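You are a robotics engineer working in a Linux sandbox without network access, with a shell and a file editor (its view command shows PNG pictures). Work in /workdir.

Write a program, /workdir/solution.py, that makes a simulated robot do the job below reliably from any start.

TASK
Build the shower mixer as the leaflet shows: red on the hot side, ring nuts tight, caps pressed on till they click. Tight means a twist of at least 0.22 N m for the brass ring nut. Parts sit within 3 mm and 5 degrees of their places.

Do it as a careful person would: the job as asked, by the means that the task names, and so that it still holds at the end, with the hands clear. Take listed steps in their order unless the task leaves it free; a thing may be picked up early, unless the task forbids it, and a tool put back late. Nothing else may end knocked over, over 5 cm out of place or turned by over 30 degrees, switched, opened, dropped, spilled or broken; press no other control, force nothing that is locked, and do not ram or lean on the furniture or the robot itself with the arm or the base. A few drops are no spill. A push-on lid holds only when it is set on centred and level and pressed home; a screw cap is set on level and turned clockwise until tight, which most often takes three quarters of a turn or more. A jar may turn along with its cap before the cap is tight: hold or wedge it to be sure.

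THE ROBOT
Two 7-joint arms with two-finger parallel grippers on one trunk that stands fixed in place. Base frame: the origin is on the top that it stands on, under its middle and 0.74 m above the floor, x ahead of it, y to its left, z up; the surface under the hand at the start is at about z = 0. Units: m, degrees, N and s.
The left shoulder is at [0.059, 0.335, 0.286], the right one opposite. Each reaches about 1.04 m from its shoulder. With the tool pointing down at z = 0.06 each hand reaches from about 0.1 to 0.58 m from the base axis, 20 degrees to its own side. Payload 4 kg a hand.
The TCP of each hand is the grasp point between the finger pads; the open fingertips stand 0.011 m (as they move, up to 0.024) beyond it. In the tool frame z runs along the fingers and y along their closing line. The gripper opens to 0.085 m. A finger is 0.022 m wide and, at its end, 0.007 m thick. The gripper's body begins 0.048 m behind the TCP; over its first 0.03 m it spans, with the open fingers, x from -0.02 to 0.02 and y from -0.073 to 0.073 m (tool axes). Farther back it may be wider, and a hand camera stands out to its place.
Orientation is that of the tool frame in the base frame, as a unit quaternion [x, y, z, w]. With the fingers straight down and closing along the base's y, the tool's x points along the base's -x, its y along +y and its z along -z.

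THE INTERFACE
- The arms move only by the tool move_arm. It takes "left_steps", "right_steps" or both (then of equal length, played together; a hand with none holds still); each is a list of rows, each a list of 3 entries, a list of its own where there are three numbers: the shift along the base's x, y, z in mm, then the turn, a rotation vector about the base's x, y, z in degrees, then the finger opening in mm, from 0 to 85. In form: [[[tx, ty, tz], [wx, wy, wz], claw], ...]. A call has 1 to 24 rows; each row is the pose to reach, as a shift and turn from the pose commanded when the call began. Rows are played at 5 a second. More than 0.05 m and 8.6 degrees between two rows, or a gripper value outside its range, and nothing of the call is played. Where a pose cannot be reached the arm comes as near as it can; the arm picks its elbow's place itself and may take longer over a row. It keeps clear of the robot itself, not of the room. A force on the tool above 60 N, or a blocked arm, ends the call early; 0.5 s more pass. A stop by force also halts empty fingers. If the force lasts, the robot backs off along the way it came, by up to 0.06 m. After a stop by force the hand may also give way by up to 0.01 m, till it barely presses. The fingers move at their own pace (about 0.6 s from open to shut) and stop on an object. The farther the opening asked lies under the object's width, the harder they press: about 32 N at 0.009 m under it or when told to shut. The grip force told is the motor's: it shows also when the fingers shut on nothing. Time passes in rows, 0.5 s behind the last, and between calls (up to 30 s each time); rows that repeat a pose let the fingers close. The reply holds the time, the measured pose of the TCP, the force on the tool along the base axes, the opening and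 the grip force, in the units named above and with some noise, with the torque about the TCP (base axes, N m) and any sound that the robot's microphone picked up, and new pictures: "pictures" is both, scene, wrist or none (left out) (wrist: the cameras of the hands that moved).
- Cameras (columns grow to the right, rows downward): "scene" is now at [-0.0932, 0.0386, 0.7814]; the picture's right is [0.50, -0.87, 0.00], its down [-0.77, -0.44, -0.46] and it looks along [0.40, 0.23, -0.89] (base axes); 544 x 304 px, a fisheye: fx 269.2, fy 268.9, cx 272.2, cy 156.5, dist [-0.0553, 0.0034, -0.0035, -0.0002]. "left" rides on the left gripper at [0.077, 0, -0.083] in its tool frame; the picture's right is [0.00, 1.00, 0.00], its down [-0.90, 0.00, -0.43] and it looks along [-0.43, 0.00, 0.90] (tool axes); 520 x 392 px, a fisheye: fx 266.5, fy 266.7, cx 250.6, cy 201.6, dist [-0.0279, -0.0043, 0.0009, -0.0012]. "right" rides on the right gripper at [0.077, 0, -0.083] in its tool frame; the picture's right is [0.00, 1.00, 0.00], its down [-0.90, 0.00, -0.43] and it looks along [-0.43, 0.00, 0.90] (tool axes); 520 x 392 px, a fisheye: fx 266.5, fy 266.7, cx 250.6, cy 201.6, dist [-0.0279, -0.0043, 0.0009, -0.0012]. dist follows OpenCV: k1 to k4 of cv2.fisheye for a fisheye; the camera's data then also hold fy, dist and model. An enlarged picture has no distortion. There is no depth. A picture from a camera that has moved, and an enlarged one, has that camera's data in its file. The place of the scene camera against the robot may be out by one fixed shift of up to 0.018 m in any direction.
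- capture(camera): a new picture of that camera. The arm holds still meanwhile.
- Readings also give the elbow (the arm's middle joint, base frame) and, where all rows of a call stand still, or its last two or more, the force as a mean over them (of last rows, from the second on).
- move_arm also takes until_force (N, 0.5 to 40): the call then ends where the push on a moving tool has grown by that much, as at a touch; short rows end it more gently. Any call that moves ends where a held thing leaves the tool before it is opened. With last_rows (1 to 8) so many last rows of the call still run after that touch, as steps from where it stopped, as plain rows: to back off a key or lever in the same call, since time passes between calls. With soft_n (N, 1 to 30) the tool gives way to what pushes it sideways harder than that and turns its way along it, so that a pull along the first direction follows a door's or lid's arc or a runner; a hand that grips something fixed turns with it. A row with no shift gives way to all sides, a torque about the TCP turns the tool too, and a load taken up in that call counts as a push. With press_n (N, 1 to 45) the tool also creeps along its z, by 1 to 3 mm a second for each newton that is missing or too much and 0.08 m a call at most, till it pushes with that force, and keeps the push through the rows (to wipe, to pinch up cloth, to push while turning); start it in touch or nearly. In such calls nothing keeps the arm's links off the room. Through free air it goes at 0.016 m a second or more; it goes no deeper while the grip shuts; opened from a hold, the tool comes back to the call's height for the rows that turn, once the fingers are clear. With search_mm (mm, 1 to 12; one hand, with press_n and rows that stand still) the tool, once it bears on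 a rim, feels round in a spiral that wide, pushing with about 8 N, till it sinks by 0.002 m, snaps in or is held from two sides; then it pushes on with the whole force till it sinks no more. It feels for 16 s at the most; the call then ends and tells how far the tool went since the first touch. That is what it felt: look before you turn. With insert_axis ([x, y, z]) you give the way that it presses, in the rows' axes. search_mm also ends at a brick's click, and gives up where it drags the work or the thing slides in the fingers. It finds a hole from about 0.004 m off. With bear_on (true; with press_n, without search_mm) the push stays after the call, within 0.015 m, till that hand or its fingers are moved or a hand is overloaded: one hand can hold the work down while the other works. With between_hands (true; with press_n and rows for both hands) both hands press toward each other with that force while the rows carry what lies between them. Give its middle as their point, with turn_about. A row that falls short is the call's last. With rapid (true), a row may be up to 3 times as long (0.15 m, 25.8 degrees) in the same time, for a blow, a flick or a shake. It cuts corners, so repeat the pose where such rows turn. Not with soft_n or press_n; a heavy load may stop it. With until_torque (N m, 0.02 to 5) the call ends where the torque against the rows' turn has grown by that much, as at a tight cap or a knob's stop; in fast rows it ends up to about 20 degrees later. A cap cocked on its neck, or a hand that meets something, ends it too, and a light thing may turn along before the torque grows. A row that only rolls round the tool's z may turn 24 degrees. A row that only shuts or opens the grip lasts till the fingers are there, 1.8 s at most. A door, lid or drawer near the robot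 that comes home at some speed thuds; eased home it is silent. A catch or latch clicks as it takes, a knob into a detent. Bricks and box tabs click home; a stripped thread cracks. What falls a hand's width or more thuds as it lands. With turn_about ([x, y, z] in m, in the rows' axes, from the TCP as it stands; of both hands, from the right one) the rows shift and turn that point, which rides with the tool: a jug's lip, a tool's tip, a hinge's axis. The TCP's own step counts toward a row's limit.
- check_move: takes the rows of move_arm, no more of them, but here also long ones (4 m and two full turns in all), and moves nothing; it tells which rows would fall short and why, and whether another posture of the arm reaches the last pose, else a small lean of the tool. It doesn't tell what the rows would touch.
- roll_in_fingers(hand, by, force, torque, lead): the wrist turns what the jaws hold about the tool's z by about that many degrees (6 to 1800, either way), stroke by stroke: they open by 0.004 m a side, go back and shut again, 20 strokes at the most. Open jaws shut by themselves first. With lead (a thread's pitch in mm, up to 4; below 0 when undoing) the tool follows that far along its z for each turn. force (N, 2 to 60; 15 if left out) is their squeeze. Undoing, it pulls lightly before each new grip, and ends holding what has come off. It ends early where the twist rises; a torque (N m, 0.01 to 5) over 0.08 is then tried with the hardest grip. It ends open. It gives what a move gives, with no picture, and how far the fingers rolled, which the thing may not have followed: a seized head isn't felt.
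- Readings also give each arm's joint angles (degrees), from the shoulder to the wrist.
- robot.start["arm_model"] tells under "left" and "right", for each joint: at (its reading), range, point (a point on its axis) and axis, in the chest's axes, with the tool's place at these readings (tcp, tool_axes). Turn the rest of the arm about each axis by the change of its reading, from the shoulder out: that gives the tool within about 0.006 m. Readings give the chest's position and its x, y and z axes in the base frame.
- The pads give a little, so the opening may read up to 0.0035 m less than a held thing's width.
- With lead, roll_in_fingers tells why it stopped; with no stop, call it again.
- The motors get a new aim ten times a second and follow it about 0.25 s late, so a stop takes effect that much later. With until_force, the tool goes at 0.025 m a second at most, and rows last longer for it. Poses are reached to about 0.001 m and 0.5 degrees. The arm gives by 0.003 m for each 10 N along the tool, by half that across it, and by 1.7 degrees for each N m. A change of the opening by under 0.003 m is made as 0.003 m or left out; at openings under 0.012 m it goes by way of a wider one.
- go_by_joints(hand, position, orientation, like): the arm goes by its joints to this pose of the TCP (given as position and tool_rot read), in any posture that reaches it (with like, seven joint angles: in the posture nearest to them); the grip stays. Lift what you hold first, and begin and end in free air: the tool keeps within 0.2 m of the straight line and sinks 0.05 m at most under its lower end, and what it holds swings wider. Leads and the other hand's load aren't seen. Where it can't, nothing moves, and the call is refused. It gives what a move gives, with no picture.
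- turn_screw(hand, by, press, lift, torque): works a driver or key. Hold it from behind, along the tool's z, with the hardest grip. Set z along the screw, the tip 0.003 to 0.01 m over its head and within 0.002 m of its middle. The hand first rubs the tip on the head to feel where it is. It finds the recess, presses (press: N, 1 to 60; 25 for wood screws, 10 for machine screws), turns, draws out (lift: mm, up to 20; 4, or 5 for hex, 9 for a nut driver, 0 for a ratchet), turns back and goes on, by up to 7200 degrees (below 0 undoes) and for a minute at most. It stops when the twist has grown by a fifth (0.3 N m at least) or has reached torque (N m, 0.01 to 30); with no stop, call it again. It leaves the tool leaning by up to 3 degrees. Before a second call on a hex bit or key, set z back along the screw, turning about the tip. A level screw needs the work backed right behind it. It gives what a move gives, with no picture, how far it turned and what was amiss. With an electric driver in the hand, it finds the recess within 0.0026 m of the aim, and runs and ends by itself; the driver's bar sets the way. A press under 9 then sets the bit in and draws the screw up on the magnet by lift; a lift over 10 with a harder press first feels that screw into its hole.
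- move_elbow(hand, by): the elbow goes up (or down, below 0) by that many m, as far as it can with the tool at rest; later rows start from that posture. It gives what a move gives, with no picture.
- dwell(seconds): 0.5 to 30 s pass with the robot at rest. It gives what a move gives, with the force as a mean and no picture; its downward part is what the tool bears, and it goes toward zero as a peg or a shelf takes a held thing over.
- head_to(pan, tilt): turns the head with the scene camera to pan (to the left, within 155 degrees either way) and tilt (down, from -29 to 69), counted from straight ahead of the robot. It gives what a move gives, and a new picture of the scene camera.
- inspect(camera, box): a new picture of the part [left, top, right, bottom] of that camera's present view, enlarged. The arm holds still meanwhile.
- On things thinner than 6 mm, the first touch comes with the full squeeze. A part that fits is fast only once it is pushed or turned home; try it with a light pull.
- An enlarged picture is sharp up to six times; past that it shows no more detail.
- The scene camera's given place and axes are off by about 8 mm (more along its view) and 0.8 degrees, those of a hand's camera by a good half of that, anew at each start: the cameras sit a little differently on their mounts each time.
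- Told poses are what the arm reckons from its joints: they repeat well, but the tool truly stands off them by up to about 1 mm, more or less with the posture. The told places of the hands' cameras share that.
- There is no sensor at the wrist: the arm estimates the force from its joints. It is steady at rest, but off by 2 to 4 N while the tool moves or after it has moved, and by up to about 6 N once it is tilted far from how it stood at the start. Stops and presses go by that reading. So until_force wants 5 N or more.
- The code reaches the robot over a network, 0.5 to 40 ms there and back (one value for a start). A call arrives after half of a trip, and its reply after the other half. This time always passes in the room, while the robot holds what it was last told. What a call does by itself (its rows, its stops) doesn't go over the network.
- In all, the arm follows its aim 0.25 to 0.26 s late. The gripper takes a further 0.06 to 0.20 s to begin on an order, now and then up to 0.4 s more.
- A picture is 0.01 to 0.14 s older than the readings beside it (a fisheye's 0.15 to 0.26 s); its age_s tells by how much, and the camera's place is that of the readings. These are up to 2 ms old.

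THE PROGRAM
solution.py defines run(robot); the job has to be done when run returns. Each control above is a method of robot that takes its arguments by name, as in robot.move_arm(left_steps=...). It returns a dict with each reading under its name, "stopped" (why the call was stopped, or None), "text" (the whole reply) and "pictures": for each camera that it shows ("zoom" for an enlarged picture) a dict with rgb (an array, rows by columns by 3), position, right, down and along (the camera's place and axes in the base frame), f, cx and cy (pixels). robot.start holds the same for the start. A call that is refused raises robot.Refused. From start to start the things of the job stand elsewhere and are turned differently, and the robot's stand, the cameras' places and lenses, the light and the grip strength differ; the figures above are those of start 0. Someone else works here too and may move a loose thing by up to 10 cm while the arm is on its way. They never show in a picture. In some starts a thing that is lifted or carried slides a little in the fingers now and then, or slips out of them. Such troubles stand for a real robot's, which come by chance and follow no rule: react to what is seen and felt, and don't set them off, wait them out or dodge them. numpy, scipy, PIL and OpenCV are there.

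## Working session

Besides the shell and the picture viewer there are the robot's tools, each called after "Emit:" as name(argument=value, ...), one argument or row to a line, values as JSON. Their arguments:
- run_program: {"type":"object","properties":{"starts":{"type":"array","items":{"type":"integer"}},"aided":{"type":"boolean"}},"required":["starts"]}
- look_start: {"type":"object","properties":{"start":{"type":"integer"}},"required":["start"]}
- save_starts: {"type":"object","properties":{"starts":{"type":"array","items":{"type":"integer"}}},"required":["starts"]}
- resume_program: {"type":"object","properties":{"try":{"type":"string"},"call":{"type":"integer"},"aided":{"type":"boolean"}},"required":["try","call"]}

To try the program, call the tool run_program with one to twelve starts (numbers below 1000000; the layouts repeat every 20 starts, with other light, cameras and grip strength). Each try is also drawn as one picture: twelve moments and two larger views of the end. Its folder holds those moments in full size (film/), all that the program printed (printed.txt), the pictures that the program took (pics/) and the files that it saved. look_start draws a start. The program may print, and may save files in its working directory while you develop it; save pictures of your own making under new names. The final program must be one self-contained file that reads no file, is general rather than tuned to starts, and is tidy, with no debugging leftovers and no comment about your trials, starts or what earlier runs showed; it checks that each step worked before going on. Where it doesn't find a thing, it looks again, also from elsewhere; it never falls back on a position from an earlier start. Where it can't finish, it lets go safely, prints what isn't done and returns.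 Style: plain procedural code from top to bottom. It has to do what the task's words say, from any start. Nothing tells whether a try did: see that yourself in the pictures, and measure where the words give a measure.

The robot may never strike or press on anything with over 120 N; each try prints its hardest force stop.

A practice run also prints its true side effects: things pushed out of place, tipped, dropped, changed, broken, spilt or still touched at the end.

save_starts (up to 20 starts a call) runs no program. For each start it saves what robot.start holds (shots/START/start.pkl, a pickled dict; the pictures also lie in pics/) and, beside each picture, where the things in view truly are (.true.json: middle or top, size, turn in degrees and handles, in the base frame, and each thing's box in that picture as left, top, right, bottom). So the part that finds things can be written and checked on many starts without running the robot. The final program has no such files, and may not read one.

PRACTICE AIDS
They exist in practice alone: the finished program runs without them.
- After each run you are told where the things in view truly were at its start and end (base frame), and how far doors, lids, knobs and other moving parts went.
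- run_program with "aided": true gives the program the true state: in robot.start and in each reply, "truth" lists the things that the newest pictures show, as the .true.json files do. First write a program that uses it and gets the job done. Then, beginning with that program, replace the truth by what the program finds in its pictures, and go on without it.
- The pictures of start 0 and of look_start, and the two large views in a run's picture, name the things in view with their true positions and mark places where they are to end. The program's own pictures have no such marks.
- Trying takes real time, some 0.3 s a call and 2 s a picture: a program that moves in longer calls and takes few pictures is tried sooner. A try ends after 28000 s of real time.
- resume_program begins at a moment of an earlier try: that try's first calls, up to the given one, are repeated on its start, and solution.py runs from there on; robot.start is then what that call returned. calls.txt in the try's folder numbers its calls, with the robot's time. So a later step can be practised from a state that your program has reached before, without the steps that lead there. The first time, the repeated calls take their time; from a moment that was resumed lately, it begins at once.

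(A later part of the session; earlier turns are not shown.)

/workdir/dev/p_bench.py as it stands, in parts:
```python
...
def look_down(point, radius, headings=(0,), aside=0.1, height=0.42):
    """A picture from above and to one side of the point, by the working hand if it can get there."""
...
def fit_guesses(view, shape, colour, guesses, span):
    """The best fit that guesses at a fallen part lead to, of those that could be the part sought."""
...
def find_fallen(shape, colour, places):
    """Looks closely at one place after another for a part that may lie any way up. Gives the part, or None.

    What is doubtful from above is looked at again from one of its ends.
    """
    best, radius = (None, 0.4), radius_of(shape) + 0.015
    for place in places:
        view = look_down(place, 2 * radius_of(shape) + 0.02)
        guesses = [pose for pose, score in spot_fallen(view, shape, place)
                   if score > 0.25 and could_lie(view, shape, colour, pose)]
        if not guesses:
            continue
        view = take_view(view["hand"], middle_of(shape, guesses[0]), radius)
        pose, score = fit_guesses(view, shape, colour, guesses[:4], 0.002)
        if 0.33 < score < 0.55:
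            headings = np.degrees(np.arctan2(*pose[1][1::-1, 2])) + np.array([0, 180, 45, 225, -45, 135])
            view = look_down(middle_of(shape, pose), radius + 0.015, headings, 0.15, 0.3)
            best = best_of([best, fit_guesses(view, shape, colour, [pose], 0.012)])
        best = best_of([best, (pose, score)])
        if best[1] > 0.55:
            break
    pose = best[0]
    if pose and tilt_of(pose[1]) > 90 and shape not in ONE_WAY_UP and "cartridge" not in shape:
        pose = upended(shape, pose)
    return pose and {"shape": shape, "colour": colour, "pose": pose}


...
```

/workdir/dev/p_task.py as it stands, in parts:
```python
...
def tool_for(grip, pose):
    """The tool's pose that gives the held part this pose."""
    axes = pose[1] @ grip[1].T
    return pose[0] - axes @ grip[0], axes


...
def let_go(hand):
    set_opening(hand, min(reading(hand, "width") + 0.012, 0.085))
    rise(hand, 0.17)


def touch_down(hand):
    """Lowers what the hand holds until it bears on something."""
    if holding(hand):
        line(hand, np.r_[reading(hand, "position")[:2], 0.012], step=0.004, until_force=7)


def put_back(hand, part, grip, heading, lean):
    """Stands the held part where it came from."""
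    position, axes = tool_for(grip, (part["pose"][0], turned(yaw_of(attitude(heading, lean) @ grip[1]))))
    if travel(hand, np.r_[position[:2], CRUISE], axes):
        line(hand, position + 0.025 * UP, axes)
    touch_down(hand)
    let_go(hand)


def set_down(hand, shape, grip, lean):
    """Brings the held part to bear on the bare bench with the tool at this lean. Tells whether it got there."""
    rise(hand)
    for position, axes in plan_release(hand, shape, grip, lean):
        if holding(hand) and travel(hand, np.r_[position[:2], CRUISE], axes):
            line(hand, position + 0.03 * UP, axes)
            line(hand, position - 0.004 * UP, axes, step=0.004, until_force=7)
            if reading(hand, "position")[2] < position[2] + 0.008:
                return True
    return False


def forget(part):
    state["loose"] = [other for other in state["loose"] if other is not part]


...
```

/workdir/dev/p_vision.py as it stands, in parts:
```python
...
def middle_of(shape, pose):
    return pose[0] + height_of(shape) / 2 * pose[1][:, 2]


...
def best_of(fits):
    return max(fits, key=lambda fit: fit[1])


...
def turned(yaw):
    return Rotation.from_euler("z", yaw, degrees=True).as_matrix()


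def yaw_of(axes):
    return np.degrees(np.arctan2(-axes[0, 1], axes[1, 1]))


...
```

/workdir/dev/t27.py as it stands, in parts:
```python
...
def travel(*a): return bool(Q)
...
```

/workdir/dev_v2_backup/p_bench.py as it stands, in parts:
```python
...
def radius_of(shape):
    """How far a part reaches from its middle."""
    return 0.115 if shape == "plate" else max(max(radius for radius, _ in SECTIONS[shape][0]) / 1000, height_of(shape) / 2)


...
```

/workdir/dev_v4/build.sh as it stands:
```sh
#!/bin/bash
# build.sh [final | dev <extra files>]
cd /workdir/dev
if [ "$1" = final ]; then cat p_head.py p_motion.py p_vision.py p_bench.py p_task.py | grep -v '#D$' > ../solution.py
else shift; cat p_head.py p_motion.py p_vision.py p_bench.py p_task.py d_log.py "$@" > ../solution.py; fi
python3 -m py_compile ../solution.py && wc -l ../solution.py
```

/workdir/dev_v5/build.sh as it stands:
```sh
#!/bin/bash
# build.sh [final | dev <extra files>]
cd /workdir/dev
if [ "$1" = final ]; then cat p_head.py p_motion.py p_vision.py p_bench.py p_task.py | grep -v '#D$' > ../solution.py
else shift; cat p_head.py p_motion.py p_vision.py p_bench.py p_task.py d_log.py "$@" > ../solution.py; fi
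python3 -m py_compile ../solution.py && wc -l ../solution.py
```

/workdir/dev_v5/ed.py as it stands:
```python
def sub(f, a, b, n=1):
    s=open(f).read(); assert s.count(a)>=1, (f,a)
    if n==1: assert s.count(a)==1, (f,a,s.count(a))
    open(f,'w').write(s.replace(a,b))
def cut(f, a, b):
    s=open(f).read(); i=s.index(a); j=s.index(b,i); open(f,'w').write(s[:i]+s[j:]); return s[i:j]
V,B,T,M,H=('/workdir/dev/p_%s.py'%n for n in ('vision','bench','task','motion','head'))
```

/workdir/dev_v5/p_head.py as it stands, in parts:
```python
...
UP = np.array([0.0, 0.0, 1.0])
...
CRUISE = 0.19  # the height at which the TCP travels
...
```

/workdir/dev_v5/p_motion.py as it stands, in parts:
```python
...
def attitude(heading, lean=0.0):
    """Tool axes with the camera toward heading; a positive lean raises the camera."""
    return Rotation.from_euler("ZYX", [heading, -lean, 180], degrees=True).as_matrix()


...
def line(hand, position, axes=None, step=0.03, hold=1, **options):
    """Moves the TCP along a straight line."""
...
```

View /workdir/runs/037_start58/film.png

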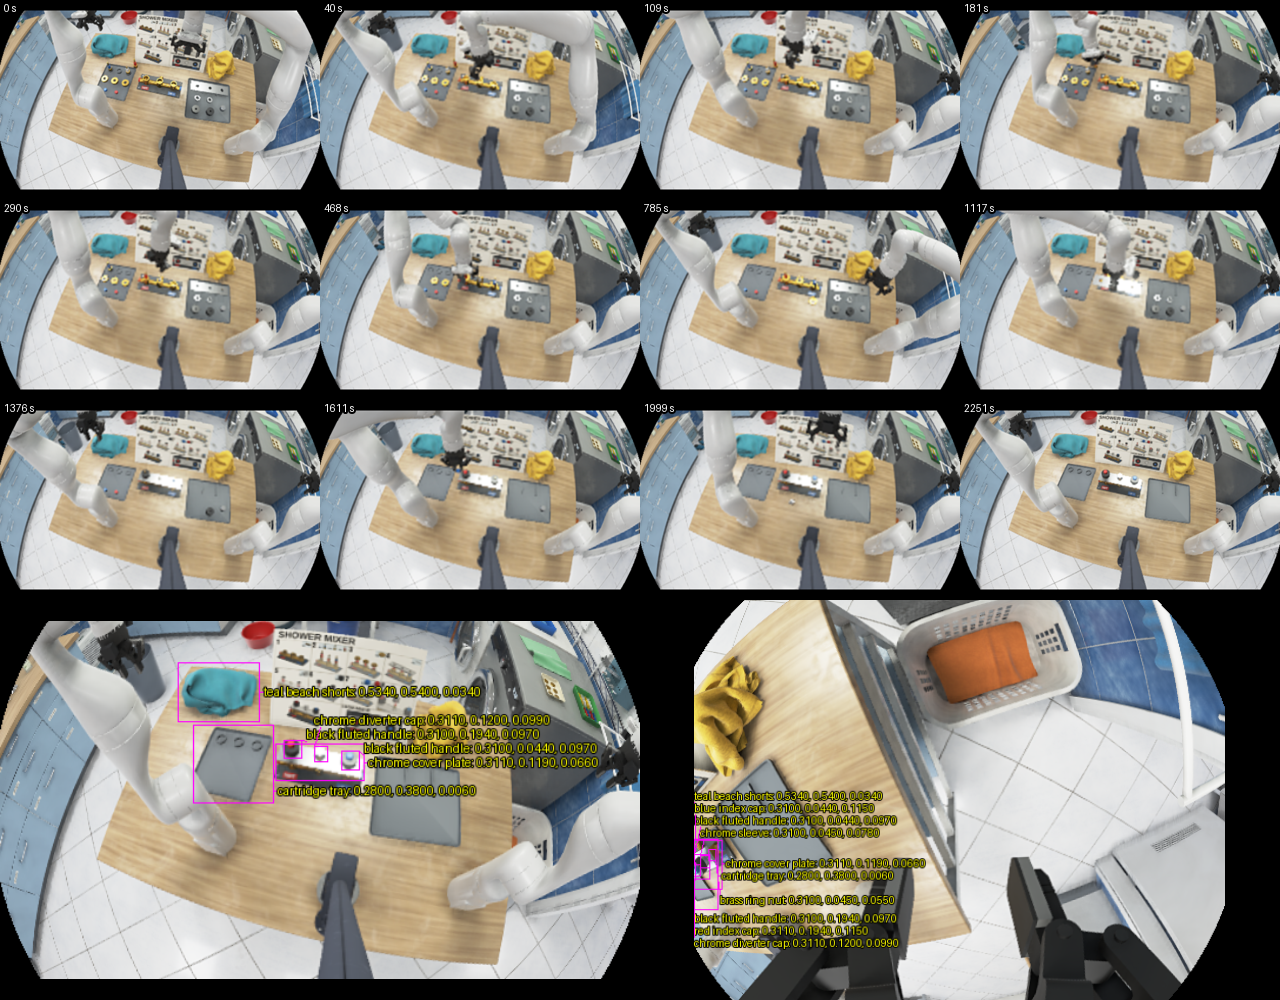

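```bash
cd /workdir; awk '/CHECKPOINT s5/{p=1} p{print; n++} n>42{exit}' runs/037_start58/log.txt | grep -v " view " | sed -E 's/ j\[[^]]*\] e[0-9.]+//; s/ T\[[^]]*\]//' | cut -c1-200; echo; awk '/CHECKPOINT s1 /{p=1} p{print; n++} n>22{exit}' runs/037_start49/log.txt | grep -v " view " | sed -E 's/ j\[[^]]*\] e[0-9.]+//; s/ T\[[^]]*\]//' | cut -c1-200
```

```text
# CHECKPOINT s5 212
# plan nut [0.278 0.3802 0.004] ((15.52, right, 15, 120, 435.1), (15.71, right, 20, 127.5, 442.6))
213 move r t605.2 p[310.4 120.0 190.0] hd-68.1 ln-0.3 rl-0.1 F[1.4 -1.3 2.2] w53.3 g0.1  
214 go_b r t614.4 p[279.3 377.6 189.8] hd119.6 ln15.0 rl0.2 F[1.1 -1.1 1.1] w53.3 g0.1  
# sight nut [278.8 381.1 4.035] [0.7882 0.908 0.03525] 0 0.7315
217 move r t617.4 p[279.8 378.9 52.7] hd119.9 ln14.9 rl-0.3 F[-1.4 -0.7 3.5] w53.3 g0.1  
# sight nut [278.4 381.3 4.162] [-0.3801 0.199 0.1269] 0 0.7591
220 move r t620.3 p[280.0 378.9 31.6] hd119.9 ln14.9 rl-0.3 F[-0.8 -2.1 2.8] w53.3 g0.1 {'until_force': 7} 
221 move r t622.0 p[280.0 379.0 31.7] hd120.4 ln14.9 rl-0.1 F[-0.7 -1.0 2.4] w42.8 g36.5  
# !SHIFT 5
222 move r t624.0 p[280.3 378.9 189.1] hd120.4 ln14.8 rl-0.1 F[-1.3 -0.3 0.9] w42.8 g36.8  
223 go_b r t628.8 p[286.2 29.4 190.3] hd75.1 ln14.9 rl-0.2 F[0.4 0.1 1.0] w42.8 g36.7  
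224 move r t629.9 p[285.5 29.1 159.3] hd75.1 ln14.9 rl-0.2 F[-0.2 -0.7 1.1] w42.8 g37.1  
# held nut [0.3414 0.3377 -0.02358] [-0.07181 -0.2842 0] 0.7717
# target [-3.655 4.138 -0.001408] 0.0536
227 move r t634.6 p[285.8 29.5 113.8] hd75.1 ln14.9 rl-0.1 F[0.0 -1.9 1.7] w42.8 g36.1 {'until_force': 7} >> stopped in row 15 (right hand): TOUCH
228 move r t635.8 p[285.8 29.5 113.8] hd75.1 ln14.9 rl-0.1 F[0.0 -1.9 2.5] w55.2 g0.0  
229 move r t636.9 p[286.0 29.3 170.1] hd75.2 ln14.9 rl-0.2 F[0.2 -0.7 1.5] w55.2 g0.0  
230 move r t637.6 p[285.5 28.8 190.3] hd75.1 ln14.9 rl-0.2 F[0.3 0.5 3.1] w55.2 g0.0  
231 go_b r t640.6 p[301.4 -322.6 216.6] hd29.2 ln0.1 rl0.2 F[1.2 -1.5 4.1] w55.2 g0.1  
232 go_b r t643.9 p[318.3 -605.5 346.1] hd-20.1 ln0.1 rl0.2 F[0.4 0.0 2.5] w55.2 g0.1  
233 go_b l t646.1 p[289.0 405.8 348.4] hd-0.1 ln-7.9 rl0.1 F[0.4 1.7 -2.0] w75.6 g0.2  
# tray small tray [0.28 0.3781 0.011] 90.26 (0.6267, 0.4648)
# scan re.index [212, 345, 4]1.05 bl.index [212, 415, 4]0.95 pl.plate[359, -159, 11]1.33 pl.sleeve[282, -95, 4]1.26 pl.sleeve[287, -165, 4]1.25 pl.handle[213, -96, 4]1.23 pl.handle[220, -176, 4]1.14 p
236 go_b l t653.2 p[289.5 136.2 348.4] hd0.0 ln-7.9 rl0.2 F[0.4 1.7 -0.2] w75.6 g0.0  
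# follow 0.02265 0.151 [0.31 0.1205] 90.27 (0.5183, 0.7198)
# scan br.nut[238, 33, 0]1.03 re.index [212, 345, 4]1.05 bl.index [212, 415, 4]0.95 pl.plate[359, -159, 11]1.33 pl.sleeve[282, -95, 4]1.26 pl.sleeve[287, -165, 4]1.25 pl.handle[213, -96, 4]1.23 pl.han
239 go_b l t659.8 p[301.0 -170.0 348.1] hd0.0 ln-7.9 rl0.0 F[0.2 2.2 -1.9] w75.6 g0.0  
# tray large tray [0.2897 -0.1658 0.011] 94.38 (0.4999, 0.7297)
# scan pl.plate[359, -159, 12]1.34 pl.sleeve[287, -165, 4]1.29 pl.sleeve[282, -95, 4]1.21 pl.handle[213, -95, 4]1.21 pl.handle[220, -175, 4]1.18 pl.divert[256, -248, 4]1.05 br.nut[238, 25, 0]0.77 re.i
# plan nut [0.2381 0.0251 0] ((20.92, left, 20, 0, 277.8), (21.7, left, 15, 0, 285.3))
242 go_b l t669.7 p[234.5 25.1 190.7] hd0.3 ln19.9 rl-0.2 F[1.3 0.3 -0.4] w75.6 g0.1  
# upside down
245 go_b l t674.0 p[250.0 24.7 348.6] hd-0.0 ln-8.1 rl-0.1 F[-0.3 0.7 -3.1] w75.6 g0.1  
# scan pl.sleeve[282, -95, 4]1.21 br.nut[234, 31, 0]1.17 pl.handle[213, -96, 4]1.14 pl.plate[359, -159, 12]1.34 pl.sleeve[287, -165, 4]1.29 pl.handle[220, -175, 4]1.18 pl.divert[256, -248, 4]1.05 re.i

# CHECKPOINT s1 76
# plan short cartridge [0.352 0.3186 0.004] ((21.68, left, 0, 0, 314.7), (22.35, left, 5, 37.5, 314.7))
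77 move l t206.6 p[311.2 194.2 190.4] hd-30.0 ln-0.3 rl-0.1 F[-0.1 0.0 -1.0] w27.7 g0.0  
78 go_b l t208.6 p[352.4 319.0 190.1] hd0.2 ln-0.3 rl0.1 F[-0.1 -2.2 1.0] w27.7 g0.1  
# sight short cartridge [349.6 319.3 4.303] [-2.31 0.6738 0.3035] 0 0.7649
81 move l t211.0 p[348.9 319.1 105.1] hd0.1 ln0.1 rl-0.2 F[-0.1 -0.7 1.2] w27.7 g0.1  
# sight short cartridge [349.5 319.4 4.738] [-0.1578 0.09687 0.4342] 0 0.735
84 move l t215.1 p[349.1 319.1 53.0] hd0.0 ln0.1 rl-0.2 F[-0.4 -1.8 0.9] w27.7 g0.0 {'until_force': 7} 
85 move l t217.2 p[349.2 319.1 53.2] hd0.1 ln0.1 rl-0.0 F[-0.5 -1.9 0.6] w15.8 g32.8  
# !SHIFT 1
86 move l t218.4 p[349.3 319.0 150.3] hd0.0 ln0.6 rl0.0 F[-0.4 -0.7 0.5] w5.0 g0.1  >> stopped in row 5 (left hand): the held thing left the tool
87 move l t219.3 p[348.9 319.5 190.4] hd0.1 ln0.3 rl-0.0 F[0.2 -1.6 1.5] w4.3 g0.1  
88 move l t220.6 p[349.1 319.5 190.6] hd0.1 ln0.3 rl-0.0 F[0.0 -1.5 1.2] w16.5 g0.1  
89 go_b l t223.3 p[315.0 379.5 348.7] hd-0.2 ln-7.7 rl-0.1 F[0.3 -0.8 -1.3] w16.5 g0.1  
# tray small tray [0.2833 0.378 0.011] 90.05 (0.6169, 0.4523)
# scan br.nut[279, 379, 4]1.34 br.nut[278, 312, 4]1.33 br.nut[279, 447, 4]1.29 pl.short [351, 319, 4]1.09 re.index [213, 345, 4]1.04 bl.index [214, 415, 4]1.03 bl.long c[351, 439, 4]1.03 pl.plate[355,
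92 go_b l t230.2 p[314.3 109.3 348.5] hd-0.1 ln-7.8 rl0.2 F[-1.3 0.0 0.2] w16.5 g0.1  
# follow 0.01949 0.1496 [0.311 0.1192] 89.5 (0.6795, 0.7885)
# scan br.nut[279, 379, 4]1.34 br.nut[278, 312, 4]1.33 br.nut[279, 447, 4]1.29 pl.short [351, 319, 4]1.09 re.index [213, 345, 4]1.04 bl.index [214, 415, 4]1.03 bl.long c[351, 439, 4]1.03 pl.plate[355,
```

```bash
cd /workdir; python3 - <<'EOF'
exec(open('/workdir/dev/ed.py').read())
cut(T,'def put_back(','def set_down(')
sub(T,'def forget(','''def put_back(hand, part, grip, heading, lean):
    """Stands the held part where it came from or, if the arm finds no way there, on the bare bench."""
    position, axes = tool_for(grip, (part["pose"][0], turned(yaw_of(attitude(heading, lean) @ grip[1]))))
    if travel(hand, np.r_[position[:2], CRUISE], axes):
        line(hand, position + 0.025 * UP, axes)
        touch_down(hand)
    elif not set_down(hand, part["shape"], grip, lean):
        touch_down(hand)
    let_go(hand)


def forget(''')
sub(B,'best, radius = (None, 0.4), radius_of(shape) + 0.015','best, radius = (None, 0.25), radius_of(shape) + 0.015')
sub(B,'''        if 0.33 < score < 0.55:
            headings = np.degrees(np.arctan2(*pose[1][1::-1, 2])) + np.array([0, 180, 45, 225, -45, 135])
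            view = look_down(middle_of(shape, pose), radius + 0.015, headings, 0.15, 0.3)
            best = best_of([best, fit_guesses(view, shape, colour, [pose], 0.012)])
        best = best_of([best, (pose, score)])
        if best[1] > 0.55:
            break
''','''        if score < 0.33:
            continue
        if score < 0.55:
            headings = np.degrees(np.arctan2(*pose[1][1::-1, 2])) + np.array([0, 180, 45, 225, -45, 135])
            view = look_down(middle_of(shape, pose), radius + 0.015, headings, 0.15, 0.3)
            second = fit_guesses(view, shape, colour, [pose], 0.012)
            pose, score = best_of([(pose, score), second])[0], (score + second[1]) / 2
        best = best_of([best, (pose, score)])
        if best[1] > 0.46:
            break
''')
EOF
sed -n '/^def find_fallen/,/^# ----/p' dev/p_bench.py; sed -n '/^def stand_up/,/^# ----/p' dev/p_task.py; cat dev/e16.py dev/e18.py
```

```text
def find_fallen(shape, colour, places):
    """Looks closely at one place after another for a part that may lie any way up. Gives the part, or None.

    What is doubtful from above is looked at again from one of its ends.
    """
    best, radius = (None, 0.25), radius_of(shape) + 0.015
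    for place in places:
        view = look_down(place, 2 * radius_of(shape) + 0.02)
        guesses = [pose for pose, score in spot_fallen(view, shape, place)
                   if score > 0.25 and could_lie(view, shape, colour, pose)]
        if not guesses:
            continue
        view = take_view(view["hand"], middle_of(shape, guesses[0]), radius)
        pose, score = fit_guesses(view, shape, colour, guesses[:4], 0.002)
        if score < 0.33:
            continue
        if score < 0.55:
            headings = np.degrees(np.arctan2(*pose[1][1::-1, 2])) + np.array([0, 180, 45, 225, -45, 135])
            view = look_down(middle_of(shape, pose), radius + 0.015, headings, 0.15, 0.3)
            second = fit_guesses(view, shape, colour, [pose], 0.012)
            pose, score = best_of([(pose, score), second])[0], (score + second[1]) / 2
        best = best_of([best, (pose, score)])
        if best[1] > 0.46:
            break
    pose = best[0]
    if pose and tilt_of(pose[1]) > 90 and shape not in ONE_WAY_UP and "cartridge" not in shape:
        pose = upended(shape, pose)
    return pose and {"shape": shape, "colour": colour, "pose": pose}


# ---------------------------------------------------------------- choosing a grip
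def stand_up(shape, colour):
    """Looks for a part that has fallen over or lies badly, and turns it until it stands on the bare bench."""
    places = [middle_of(shape, part["pose"]) for part in known_parts(shape, colour)]
    part = find_fallen(shape, colour, places + changed_places())
    for _ in range(8):
        if part is None:
            return
        middle = middle_of(shape, part["pose"])
        state["loose"] = [other for other in state["loose"] if np.hypot(*(other["pose"][0] - middle)[:2]) > 0.012]
        cost, hand, lean, heading, release, hold = plan_turn(part)
        if cost > 400:
            return
        grip = pick(hand, part, heading, lean, hold)
        if not grip:
            continue
        lifted_from = tool_pose(hand)
        if set_down(hand, shape, grip, release):
            state["failed"] = []
        else:
            state["failed"].append((hand, part["pose"][0], heading))
            travel(hand, np.r_[lifted_from[0][:2], CRUISE], lifted_from[1])
            touch_down(hand)
        pose = held_pose(hand, grip)
        let_go(hand)
        if tilt_of(pose[1]) < 55:
            look_round(pose[0])
            return
        part = find_fallen(shape, colour, [middle_of(shape, pose)])


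def find_parts(shape, colour):
    """The loose parts of this kind that stand ready. If none is known, looks again, also for one that has fallen."""
    def ready():
        return [part for part in known_parts(shape, colour) if len(failures_at(part["pose"][0])) < 3]

    for heading in (0, 70, -70):
        if not ready():
            survey(heading)
        if not ready():
            stand_up(shape, colour)
    return ready()


# ---------------------------------------------------------------- putting a part on

# deliberate drops on the way to the mixer (test harness)
_offer = offer; DROPPED = set(); RNG = []
def offer(hand, shape, socket, grip, heading, lean):
    step = len(state['built'])
    if not RNG:
        RNG.append(np.random.default_rng(int(abs(state['start']['pictures']['left']['f']) * 1e4)))
        RNG.append({int(RNG[0].choice(g)) for g in ([0, 1, 2], [3, 4, 5], [6, 7, 8, 9, 10], [11, 12, 13])})
        print('drops at', sorted(RNG[1]))
    if step in RNG[1] and step not in DROPPED:
        DROPPED.add(step); rng = RNG[0]; rise(hand)
        p, a = tool_pose(hand)
        for _ in range(100):
            q = p + rng.uniform(0.25, 0.85) * (socket_at(socket, CRUISE) - p) + [rng.uniform(-0.07, 0.02), 0, 0]
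            b = a if shape == 'plate' else attitude(rng.uniform(-180, 180), rng.uniform(15, 50))
            j = posture_for(hand, (q, b))
            if j is not None and clearance(hand, j)[0] > 0: break
        travel(hand, q, b); w = state['opening'][hand]
        set_opening(hand, 0.075); set_opening(hand, w); note('DROP', shape, q)
    return _offer(hand, shape, socket, grip, heading, lean)
_find_fallen = find_fallen
def find_fallen(shape, colour, places):
    part = _find_fallen(shape, colour, places)
    T = call('capture', camera=working_hand()).get('truth') or []
    T += call('capture', camera='scene').get('truth') or []
    key = {'long cartridge': colour + ' mixer', 'short cartridge': 'white mixer', 'index cap': colour + ' index'}.get(shape, shape.split()[0])
    T = {str(t['centre']): t for t in T if key in t['name']}.values()
    line_ = ['FOUND', shape, part and (middle_of(shape, part['pose']) * 1000).round(1), part and round(tilt_of(part['pose'][1])), 'TRUE', [(np.array(t['centre']) * 1000, t.get('tilt')) for t in T]]
    note(*line_)
    return part

# deliberate drops of chosen steps on the way to the mixer (test harness)
STEPS = (0, 1, 2); LAST = 3
_offer = offer; DROPPED = set(); RNG = []
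def offer(hand, shape, socket, grip, heading, lean):
    step = len(state['built'])
    if not RNG: RNG.append(np.random.default_rng(int(abs(state['start']['pictures']['left']['f']) * 1e4)))
    if step in STEPS and step not in DROPPED:
        DROPPED.add(step); rng = RNG[0]; rise(hand)
        p, a = tool_pose(hand)
        for _ in range(100):
            q = p + rng.uniform(0.1, 0.75) * (socket_at(socket, CRUISE) - p) + [rng.uniform(-0.02, 0.015), 0, 0]
            b = a if shape == 'plate' else attitude(rng.uniform(-180, 180), rng.uniform(6, 20))
            j = posture_for(hand, (q, b))
            if j is not None and clearance(hand, j)[0] > 0: break
        travel(hand, q, b); w = state['opening'][hand]
        set_opening(hand, 0.075); set_opening(hand, w); note('DROP', shape, q)
    return _offer(hand, shape, socket, grip, heading, lean)
def build():
    for _, shape, colour, socket in LEAFLET[len(state["built"]):LAST]:
        checkpoint(f"s{len(state['built'])}")
        install(shape, colour, socket)
_find_fallen = find_fallen
def find_fallen(shape, colour, places):
    part = _find_fallen(shape, colour, places)
    T = call('capture', camera=working_hand()).get('truth') or []
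    T += call('capture', camera='scene').get('truth') or []
    key = {'long cartridge': colour + ' mixer', 'short cartridge': 'white mixer', 'index cap': colour + ' index'}.get(shape, shape.split()[0])
    T = {str(t['centre']): t for t in T if key in t['name']}.values()
    line_ = ['FOUND', shape, part and (middle_of(shape, part['pose']) * 1000).round(1), part and round(tilt_of(part['pose'][1])), 'TRUE', [(np.array(t['centre']) * 1000, t.get('tilt')) for t in T]]
    note(*line_)
    return part
```

```bash
cd /workdir
dev/build.sh dev e16.py; cat dev/rec.sh
```

```text
1638 ../solution.py
#!/bin/bash
# rec.sh RUN : the recovery lines of a log
sed -n '/DROP/,$p' /workdir/runs/$1/log.txt | awk '/^# (DROP|FOUND|turn|release|upside|REFUSED|Traceback)/{print; on=($2!="DROP")} /^# (plan)/{on=0} /^# CHECKPOINT/{print $2,$3} on&&(/^# sight/||/>>/||/ move .* g(2[0-9]|3[0-9])\.[0-9] /&&!/g.*g/){print}' | sed -E 's/ F\[[^]]*\] T\[[^]]*\]//; s/ j\[[^]]*\] e[0-9.]+//; s/stopped in row//; s/\{.until_force.: 7\}//' | cut -c1-${2:-170}
```

Emit:
run_program(
  starts=[23,28,35,51],
  aided=true,
)

```text
start 23: the program ran to its end; ended at 1860 s after 816 calls; force stops 0; side effects: none; picture: runs/038_start23/film.png
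truly, at the start (base frame, m): red mixer cartridge middle [0.35, 0.38, 0.044], turned -90.0 degrees; white mixer cartridge middle [0.407, 0.341, 0.033], turned -179.0 degrees; blue mixer cartridge middle [0.35, 0.44, 0.044], turned -90.0 degrees; chrome cover plate middle [0.355, -0.164, 0.015], turned -93.0 degrees; chrome sleeve middle [0.287, -0.09, 0.011], turned -93.0 degrees; black fluted handle middle [0.22, -0.081, 0.015], turned -93.0 degrees; chrome sleeve middle [0.283, -0.16, 0.011], turned -93.0 degrees; black fluted handle middle [0.215, -0.161, 0.015], turned -93.0 degrees; brass ring nut middle [0.278, 0.447, 0.011], turned -90.0 degrees; brass ring nut middle [0.278, 0.38, 0.011], turned -90.0 degrees; brass ring nut middle [0.278, 0.312, 0.011], turned -90.0 degrees; red index cap middle [0.212, 0.345, 0.011], turned -90.0 degrees; blue index cap middle [0.212, 0.415, 0.011], turned -90.0 degrees; chrome diverter cap middle [0.241, -0.238, 0.016], turned -93.0 degrees; shower mixer leaflet middle [0.54, 0.108, 0.133], turned -88.0 degrees; shower mixer body middle [0.31, 0.12, 0.029], turned -90.0 degrees
truly, at the end (base frame, m): red mixer cartridge middle [0.311, 0.195, 0.076], turned 148.0 degrees; white mixer cartridge middle [0.311, 0.12, 0.069], turned -146.0 degrees; blue mixer cartridge middle [0.311, 0.045, 0.076], turned -158.0 degrees; chrome cover plate middle [0.31, 0.121, 0.066], turned -89.0 degrees; chrome sleeve middle [0.311, 0.195, 0.078], turned -54.0 degrees; black fluted handle middle [0.311, 0.045, 0.097], turned -20.0 degrees; chrome sleeve middle [0.311, 0.045, 0.078], turned -77.0 degrees; black fluted handle middle [0.31, 0.195, 0.097], turned -94.0 degrees; brass ring nut middle [0.311, 0.045, 0.055], turned 84.0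 degrees; red index cap middle [0.311, 0.195, 0.115], turned 154.0 degrees; blue index cap middle [0.311, 0.045, 0.115], turned 47.0 degrees; chrome diverter cap middle [0.311, 0.12, 0.099], turned 84.0 degrees; teal beach shorts middle [0.534, 0.54, 0.034], its own corners (two of the hem, then the upper outer ends) [[0.488, 0.551, 0.001], [0.497, 0.422, 0.001], [0.602, 0.422, 0.006], [0.627, 0.571, 0.002]], the middle of its top edge [0.554, 0.465, 0.001], 18% lying open; cartridge tray middle [0.28, 0.38, 0.006], turned -90.0 degrees
drops at [0, 5, 10, 13]
The mixer is built.

start 28: the program ran to its end; ended at 1626 s after 680 calls; force stops 0; side effects: none; picture: runs/038_start28/film.png
truly, at the start (base frame, m): red mixer cartridge middle [0.408, 0.492, 0.04], turned -167.0 degrees; white mixer cartridge middle [0.41, 0.394, 0.033], turned 45.0 degrees; blue mixer cartridge middle [0.35, 0.54, 0.044], turned -90.0 degrees; chrome cover plate middle [0.357, -0.067, 0.015], turned -92.0 degrees; chrome sleeve middle [0.287, 0.032, 0.011], turned -115.0 degrees; black fluted handle middle [0.22, 0.014, 0.015], turned -92.0 degrees; chrome sleeve middle [0.285, -0.064, 0.011], turned -92.0 degrees; black fluted handle middle [0.217, -0.066, 0.015], turned -92.0 degrees; brass ring nut middle [0.278, 0.548, 0.011], turned -90.0 degrees; brass ring nut middle [0.278, 0.48, 0.011], turned -90.0 degrees; brass ring nut middle [0.307, 0.414, 0.011], turned -42.0 degrees; red index cap middle [0.212, 0.445, 0.011], turned -90.0 degrees; blue index cap middle [0.212, 0.515, 0.011], turned -90.0 degrees; chrome diverter cap middle [0.243, -0.142, 0.016], turned -92.0 degrees; trim tray middle [0.287, -0.064, 0.006], turned -92.0 degrees; yellow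 t-shirt middle [0.544, -0.12, 0.035], its own corners (two of the hem, then the upper outer ends) [[0.463, -0.115, 0.002], [0.539, -0.097, 0.001], [0.56, -0.218, 0.001], [0.483, -0.047, 0.003]], the middle of its top edge [0.636, -0.173, 0.002], 17% lying open
truly, at the end (base frame, m): red mixer cartridge middle [0.311, 0.296, 0.076], turned -99.0 degrees; white mixer cartridge middle [0.311, 0.22, 0.069], turned -165.0 degrees; blue mixer cartridge middle [0.311, 0.145, 0.076], turned -173.0 degrees; chrome cover plate middle [0.312, 0.22, 0.066], turned -91.0 degrees; chrome sleeve middle [0.311, 0.145, 0.078], turned -26.0 degrees; black fluted handle middle [0.311, 0.296, 0.097], turned -71.0 degrees; chrome sleeve middle [0.311, 0.296, 0.078], turned -93.0 degrees; black fluted handle middle [0.311, 0.146, 0.097], turned 26.0 degrees; brass ring nut middle [0.311, 0.22, 0.055], turned 116.0 degrees; brass ring nut middle [0.311, 0.295, 0.055], turned -135.0 degrees; brass ring nut middle [0.311, 0.145, 0.055], turned 75.0 degrees; red index cap middle [0.311, 0.296, 0.115], turned 134.0 degrees; blue index cap middle [0.311, 0.145, 0.115], turned 97.0 degrees; chrome diverter cap middle [0.311, 0.22, 0.099], turned 67.0 degrees; cartridge tray middle [0.28, 0.48, 0.006], turned -90.0 degrees; teal beach shorts middle [0.534, 0.641, 0.034], its own corners (two of the hem, then the upper outer ends) [[0.488, 0.651, 0.001], [0.497, 0.522, 0.001], [0.601, 0.523, 0.006], [0.627, 0.671, 0.002]], the middle of its top edge [0.554, 0.565, 0.001], 18% lying open
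drops at [0, 5, 10, 13]
The mixer is built.

start 35: the program ran to its end; ended at 1873 s after 771 calls; force stops 0; side effects: none; picture: runs/038_start35/film.png
truly, at the start (base frame, m): red mixer cartridge middle [0.408, 0.457, 0.04], turned -109.0 degrees; white mixer cartridge middle [0.368, 0.399, 0.037], turned -164.0 degrees; blue mixer cartridge middle [0.348, 0.537, 0.044], turned -91.0 degrees; chrome cover plate middle [0.344, -0.081, 0.015], turned -94.0 degrees; chrome sleeve middle [0.286, 0.008, 0.011], turned -176.0 degrees; black fluted handle middle [0.209, 0.003, 0.015], turned -94.0 degrees; chrome sleeve middle [0.272, -0.076, 0.011], turned -94.0 degrees; black fluted handle middle [0.204, -0.077, 0.015], turned -94.0 degrees; brass ring nut middle [0.276, 0.546, 0.011], turned -91.0 degrees; brass ring nut middle [0.275, 0.478, 0.011], turned -91.0 degrees; brass ring nut middle [0.274, 0.411, 0.011], turned -91.0 degrees; red index cap middle [0.208, 0.444, 0.011], turned -91.0 degrees; blue index cap middle [0.21, 0.514, 0.011], turned -91.0 degrees; chrome diverter cap middle [0.229, -0.154, 0.016], turned -94.0 degrees; teal beach shorts middle [0.534, 0.64, 0.034], its own corners (two of the hem, then the upper outer ends) [[0.489, 0.651, 0.001], [0.497, 0.522, 0.001], [0.602, 0.522, 0.006], [0.627, 0.671, 0.002]], the middle of its top edge [0.554, 0.565, 0.001], 18% lying open; shower mixer leaflet middle [0.525, 0.211, 0.133], turned -88.0 degrees
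truly, at the end (base frame, m): white mixer cartridge middle [0.311, 0.22, 0.069], turned 149.0 degrees; chrome cover plate middle [0.311, 0.22, 0.066], turned -90.0 degrees; chrome sleeve middle [0.31, 0.296, 0.078], turned 94.0 degrees; black fluted handle middle [0.31, 0.145, 0.097], turned 167.0 degrees; chrome sleeve middle [0.31, 0.145, 0.078], turned -94.0 degrees; black fluted handle middle [0.31, 0.295, 0.097], turned -36.0 degrees; brass ring nut middle [0.31, 0.145, 0.055], turned -73.0 degrees; red index cap middle [0.31, 0.295, 0.115], turned 131.0 degrees; blue index cap middle [0.31, 0.145, 0.115], turned 81.0 degrees; chrome diverter cap middle [0.311, 0.22, 0.099], turned -8.0 degrees; cartridge tray middle [0.277, 0.478, 0.006], turned -91.0 degrees; teal beach shorts middle [0.534, 0.64, 0.034], its own corners (two of the hem, then the upper outer ends) [[0.489, 0.651, 0.001], [0.497, 0.522, 0.001], [0.602, 0.522, 0.006], [0.627, 0.671, 0.002]], the middle of its top edge [0.554, 0.565, 0.001], 18% lying open
drops at [0, 5, 10, 13]
The mixer is built.

start 51: the program ran to its end; ended at 1874 s after 761 calls; force stops 0; side effects: none; picture: runs/038_start51/film.png
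truly, at the start (base frame, m): red mixer cartridge middle [0.342, 0.299, 0.04], turned -46.0 degrees; white mixer cartridge middle [0.3, 0.37, 0.037], turned -90.0 degrees; blue mixer cartridge middle [0.3, 0.49, 0.044], turned -90.0 degrees; chrome cover plate middle [0.3, -0.12, 0.015], turned -90.0 degrees; chrome sleeve middle [0.351, 0.026, 0.007], turned 104.0 degrees; black fluted handle middle [0.16, -0.045, 0.015], turned -90.0 degrees; chrome sleeve middle [0.228, -0.12, 0.011], turned -90.0 degrees; black fluted handle middle [0.16, -0.125, 0.015], turned -90.0 degrees; brass ring nut middle [0.228, 0.497, 0.011], turned -90.0 degrees; brass ring nut middle [0.228, 0.43, 0.011], turned -90.0 degrees; brass ring nut middle [0.228, 0.362, 0.011], turned -90.0 degrees; red index cap middle [0.162, 0.395, 0.011], turned -90.0 degrees; blue index cap middle [0.162, 0.465, 0.011], turned -90.0 degrees; chrome diverter cap middle [0.19, -0.2, 0.016], turned -90.0 degrees; teal beach shorts middle [0.484, 0.591, 0.034], its own corners (two of the hem, then the upper outer ends) [[0.439, 0.601, 0.001], [0.447, 0.472, 0.001], [0.552, 0.472, 0.006], [0.577, 0.621, 0.002]], the middle of its top edge [0.504, 0.515, 0.001], 18% lying open; shower mixer leaflet middle [0.49, 0.188, 0.133], turned -88.0 degrees
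truly, at the end (base frame, m): red mixer cartridge middle [0.261, 0.245, 0.076], turned 63.0 degrees; white mixer cartridge middle [0.261, 0.169, 0.069], turned 100.0 degrees; blue mixer cartridge middle [0.261, 0.094, 0.076], turned -173.0 degrees; chrome cover plate middle [0.3, -0.12, 0.015], turned -90.0 degrees; chrome sleeve middle [0.351, 0.026, 0.007], turned 104.0 degrees; black fluted handle middle [0.16, -0.045, 0.015], turned -90.0 degrees; chrome sleeve middle [0.228, -0.12, 0.011], turned -90.0 degrees; black fluted handle middle [0.16, -0.125, 0.015], turned -90.0 degrees; brass ring nut middle [0.26, 0.17, 0.055], turned -119.0 degrees; brass ring nut middle [0.261, 0.245, 0.055], turned -144.0 degrees; brass ring nut middle [0.189, 0.252, 0.007], turned 23.0 degrees; red index cap middle [0.162, 0.396, 0.011], turned -90.0 degrees; blue index cap middle [0.162, 0.466, 0.011], turned -90.0 degrees; chrome diverter cap middle [0.19, -0.2, 0.016], turned -90.0 degrees; teal beach shorts middle [0.484, 0.591, 0.034], its own corners (two of the hem, then the upper outer ends) [[0.439, 0.601, 0.001], [0.447, 0.472, 0.001], [0.552, 0.472, 0.006], [0.577, 0.621, 0.002]], the middle of its top edge [0.504, 0.515, 0.001], 18% lying open; cartridge tray middle [0.231, 0.431, 0.006], turned -90.0 degrees
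drops at [0, 5, 10, 13]
Stopping: no nut is to be found.
Not done: cold ring nut, cover plate, hot sleeve, cold sleeve, hot handle, cold handle, red index cap, blue index cap, diverter cap
```

```bash
cd /workdir; awk '/CHECKPOINT s5/{p=1} p{print}' runs/038_start51/log.txt | grep -E "^# (DROP|FOUND|turn|upside|fallen|sight|changed|release|REFUSED)|>>" | sed -E 's/ F\[[^]]*\] T\[[^]]*\]//; s/ j\[[^]]*\] e[0-9.]+//' | cut -c1-200 | uniq -c | head -60
```

```text
      1 # sight nut [229.5 363 3.303] [-0.6229 0.1005 -0.6967] 0 0.765
      1 # sight nut [229.2 363.4 3.538] [-0.3143 0.3225 0.2351] 0 0.7962
      1 578 move l t1469.6 p[214.5 267.7 190.1] hd110.9 ln49.4 rl-0.2 w75.2 g0.0  >> heard: thud
      1 # DROP nut [0.2146 0.2673 0.1904]
      1 # sight nut [190.4 253 -0.3998] [-0.5517 0.2903 -0.3998] 0 0.7803
      1 # sight nut [190.7 252.7 -0.2543] [0.2943 -0.3127 0.1455] 0 0.7688
      1 607 move l t1542.7 p[196.1 252.4 51.0] hd172.5 ln17.8 rl0.0 w52.5 g0.1 {'until_force': 7} >> stopped in row 2 (left hand): TOUCH
      1 # sight nut [189.9 252 -0.5204] [-0.8367 -0.7323 -0.5204] 0 0.9299
      1 # sight nut [189.6 251.7 -0.5638] [-0.2581 -0.3112 -0.04343] 0 0.8705
      1 618 move l t1569.8 p[187.3 244.0 32.8] hd67.6 ln40.0 rl-0.4 w52.8 g0.3 {'until_force': 7} >> stopped in row 5 (left hand): TOUCH
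      1 # sight nut [190.6 252.9 -0.3828] [-0.2551 0.07447 -0.3828] 0 0.7797
      1 # sight nut [190.6 252.7 -0.194] [0.05064 -0.2151 0.1888] 0 0.7711
      1 629 move l t1596.5 p[196.6 252.0 51.1] hd172.7 ln18.1 rl-0.1 w52.5 g0.1 {'until_force': 7} >> stopped in row 2 (left hand): TOUCH
      1 # changed ([249 259], [243 77], [196 232], [251 220], [206 270], [296 360], [248 169], [293 496], [296 376], [206 528], [152 528], [204 331])
      1 # fallen ([187.2 252.9 -0.7523], 13.33, 0.7901) ([187.2 252.9 -0.8129], 13.36, 0.7881) ([187.2 252.8 -0.7275], 13.38, 0.79) ([189.2 252.8 10.26], 172.1, 0.4509) ([189.1 252.8 9.895], 172.3, 0.4527)
      1 # FOUND nut [187.2 252.9 -0.8] 13 TRUE (([260 170 55], 0), ([261 245 55], 0), ([189 252 7], 0))
      1 # turn nut [0.1856 0.253 -0.007564] 13.33 ((250.6, left, -40, 233.5, -20, 0), (257.6, left, 40, 53.51, 20, 0), (318.6, left, 10, 181, 0, 0))
      1 # sight nut [189.6 252.3 -0.08088] [4.034 -0.6959 7.483] 0.2245 0.8454
      1 # turn nut [0.1856 0.253 -0.007564] 13.33 ((305.6, left, -40, 233.5, -20, 0), (312.6, left, 40, 53.51, 20, 0), (334.4, left, 10, 181, 0, 0))
      1 # sight nut [189.7 252.2 -0.05594] [4.066 -0.7173 7.508] 0.2245 0.8485
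      1 # turn nut [0.1856 0.253 -0.007564] 13.33 ((350.1, left, 10, 181, 0, 0), (360.6, left, -40, 233.5, -20, 0), (362.7, left, -10, 8.508, 0, 0))
      1 # sight nut [192 253 -1.48] [6.427 0.0637 6.084] 5.157 0.8918
      1 # turn nut [0.192 0.253 -0.00148] 5.157 ((387, left, 40, 72.37, 20, 0), (394.9, left, -30, -2.629, -10, 0), (403.6, left, 30, 177.4, 10, 0))
      1 # sight nut [190.3 252.4 -1.066] [-1.686 -0.6232 0.4138] 2.051 0.9351
      1 676 move l t1705.3 p[185.7 244.3 43.7] hd63.4 ln42.2 rl-0.4 w53.1 g0.0  >> the left forearm leant on something up to 5 N
      1 # sight nut [189.7 251.6 -0.4916] [-0.625 -0.84 0.5745] 0.4947 0.8534
      1 679 move l t1708.7 p[184.2 244.2 32.5] hd57.3 ln40.9 rl-0.5 w53.1 g0.0 {'until_force': 7} >> stopped in row 4 (left hand): TOUCH
      1 # turn nut [0.1897 0.2516 -0.0004916] 0.4947 ((381.3, left, -20, -6.456, 0, 0), (389.5, left, 60, 263.5, 40, 0), (391.4, left, 20, 173.5, 0, 0))
      1 # sight nut [189.8 252.4 -0.1966] [0.07905 0.8588 0.295] 0.3729 0.8048
      1 # sight nut [196.1 251.5 6.281] [6.349 -0.8933 6.477] 6.736 0.02824
      1 # turn nut [0.1898 0.2524 -0.0001966] 0.3729 ((399.9, left, 60, 264, 40, 0), (435.8, left, -20, -5.966, 0, 0), (440, left, -40, 249, -20, 0))
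      1 # sight nut [189.5 251.4 -2.357] [-0.3134 -1.029 -2.16] 6.456 0.8721
      1 # sight nut [189.6 253.1 -1.04] [0.08871 1.724 1.317] 0.1394 0.831
      1 # turn nut [0.1896 0.2531 -0.00104] 0.1394 ((449.4, left, -20, -3.681, 0, 0), (459.3, left, 20, 176.3, 0, 0), (467.5, left, -40, 243.8, -20, 0))
      1 # changed ([250 258], [242 77], [249 220], [194 232], [189 273], [296 361], [304 379], [247 168], [206 529], [294 498], [151 528], [190 330])
      1 # fallen ([187.4 252.4 0.2477], 12.91, 0.7926) ([187.3 252.5 -0.08846], 13.27, 0.7881) ([187.3 252.3 -0.2154], 13.33, 0.7876) ([189.6 252.5 12.42], 172.5, 0.4348) ([189.5 252.4 11.97], 172.6, 0.4378)
      1 # FOUND nut [187.4 252.4 0.2] 13 TRUE (([260 170 55], 0), ([261 245 55], 0), ([189 252 7], 0))
      1 # turn nut [0.1859 0.2525 -0.006575] 12.91 ((473.9, left, -10, 4.079, 0, 0), (475.3, left, -40, 236.6, -20, 0), (476.1, left, 10, 176.6, 0, 0))
      1 # changed ([243 78], [196 231], [248 261], [187 272], [251 220], [305 381], [248 168], [297 360], [209 263], [294 497], [154 527], [150 328], [193 331])
      1 # fallen ([187.4 252.8 -0.8721], 13.32, 0.777) ([187.4 252.8 -0.8412], 13.35, 0.7771) ([187.4 252.8 -0.9745], 13.34, 0.7764) ([187.4 252.8 -1.028], 13.39, 0.7763) ([189.3 252.7 9.453], 172.1, 0.4369)
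      1 # FOUND nut [187.4 252.8 -0.8] 13 TRUE (([260 170 55], 0), ([261 245 55], 0), ([189 252 7], 0))
      1 # turn nut [0.1858 0.2529 -0.007652] 13.35 ((477.5, left, -40, 236.1, -20, 0), (484.6, left, 40, 56.07, 20, 0), (490.8, left, 10, 183.6, 0, 0))
```

```bash
cd /workdir; ls dev runs | head -100; cat dev/build.sh; wc -l dev/p_*.py
```

```text
dev:
an.py
blob.py
build.sh
ck.py
corr17.npy
d_log.py
e1.py
e10.py
e11.py
e12.py
e13.py
e14.py
e15.py
e16.py
e17.py
e18.py
e19.py
e2.py
e20.py
e21.py
e3.py
e4.py
e5.py
e6.py
e7.py
e8.py
e9.py
ed.py
g1.py
g2.py
g3.py
kin.py
lm.py
load.py
lv.py
mont.py
mount0.npy
mount11.npy
mount13.npy
mount14.npy
p_bench.py
p_head.py
p_motion.py
p_task.py
p_vision.py
rec.sh
sol_v1.py
t1.py
t10.py
t11.py
t12.py
t13.py
t14.py
t15.py
t16.py
t17.py
t18.py
t19.py
t2.py
t20.py
t21.py
t22.py
t23.py
t24.py
t25.py
t26.py
t27.py
t3.py
t4.py
t5.py
t6.py
t7.py
t8.py
t9.py
vis0.py
x2.py
x5.py
xlib.py

runs:
002_start1
003_start1
004_start1
005_start17
006_start17
007_start0
007_start11
007_start13
007_start14
008_start17
009_start17
010_start17
011_start17
012_start17
013_start17
014_start17
015_start17
016_start17
017_start17
#!/bin/bash
# build.sh [final | dev <extra files>]
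cd /workdir/dev
if [ "$1" = final ]; then cat p_head.py p_motion.py p_vision.py p_bench.py p_task.py | grep -v '#D$' > ../solution.py
else shift; cat p_head.py p_motion.py p_vision.py p_bench.py p_task.py d_log.py "$@" > ../solution.py; fi
python3 -m py_compile ../solution.py && wc -l ../solution.py
  391 dev/p_bench.py
   76 dev/p_head.py
  213 dev/p_motion.py
  403 dev/p_task.py
  468 dev/p_vision.py
 1551 total
```

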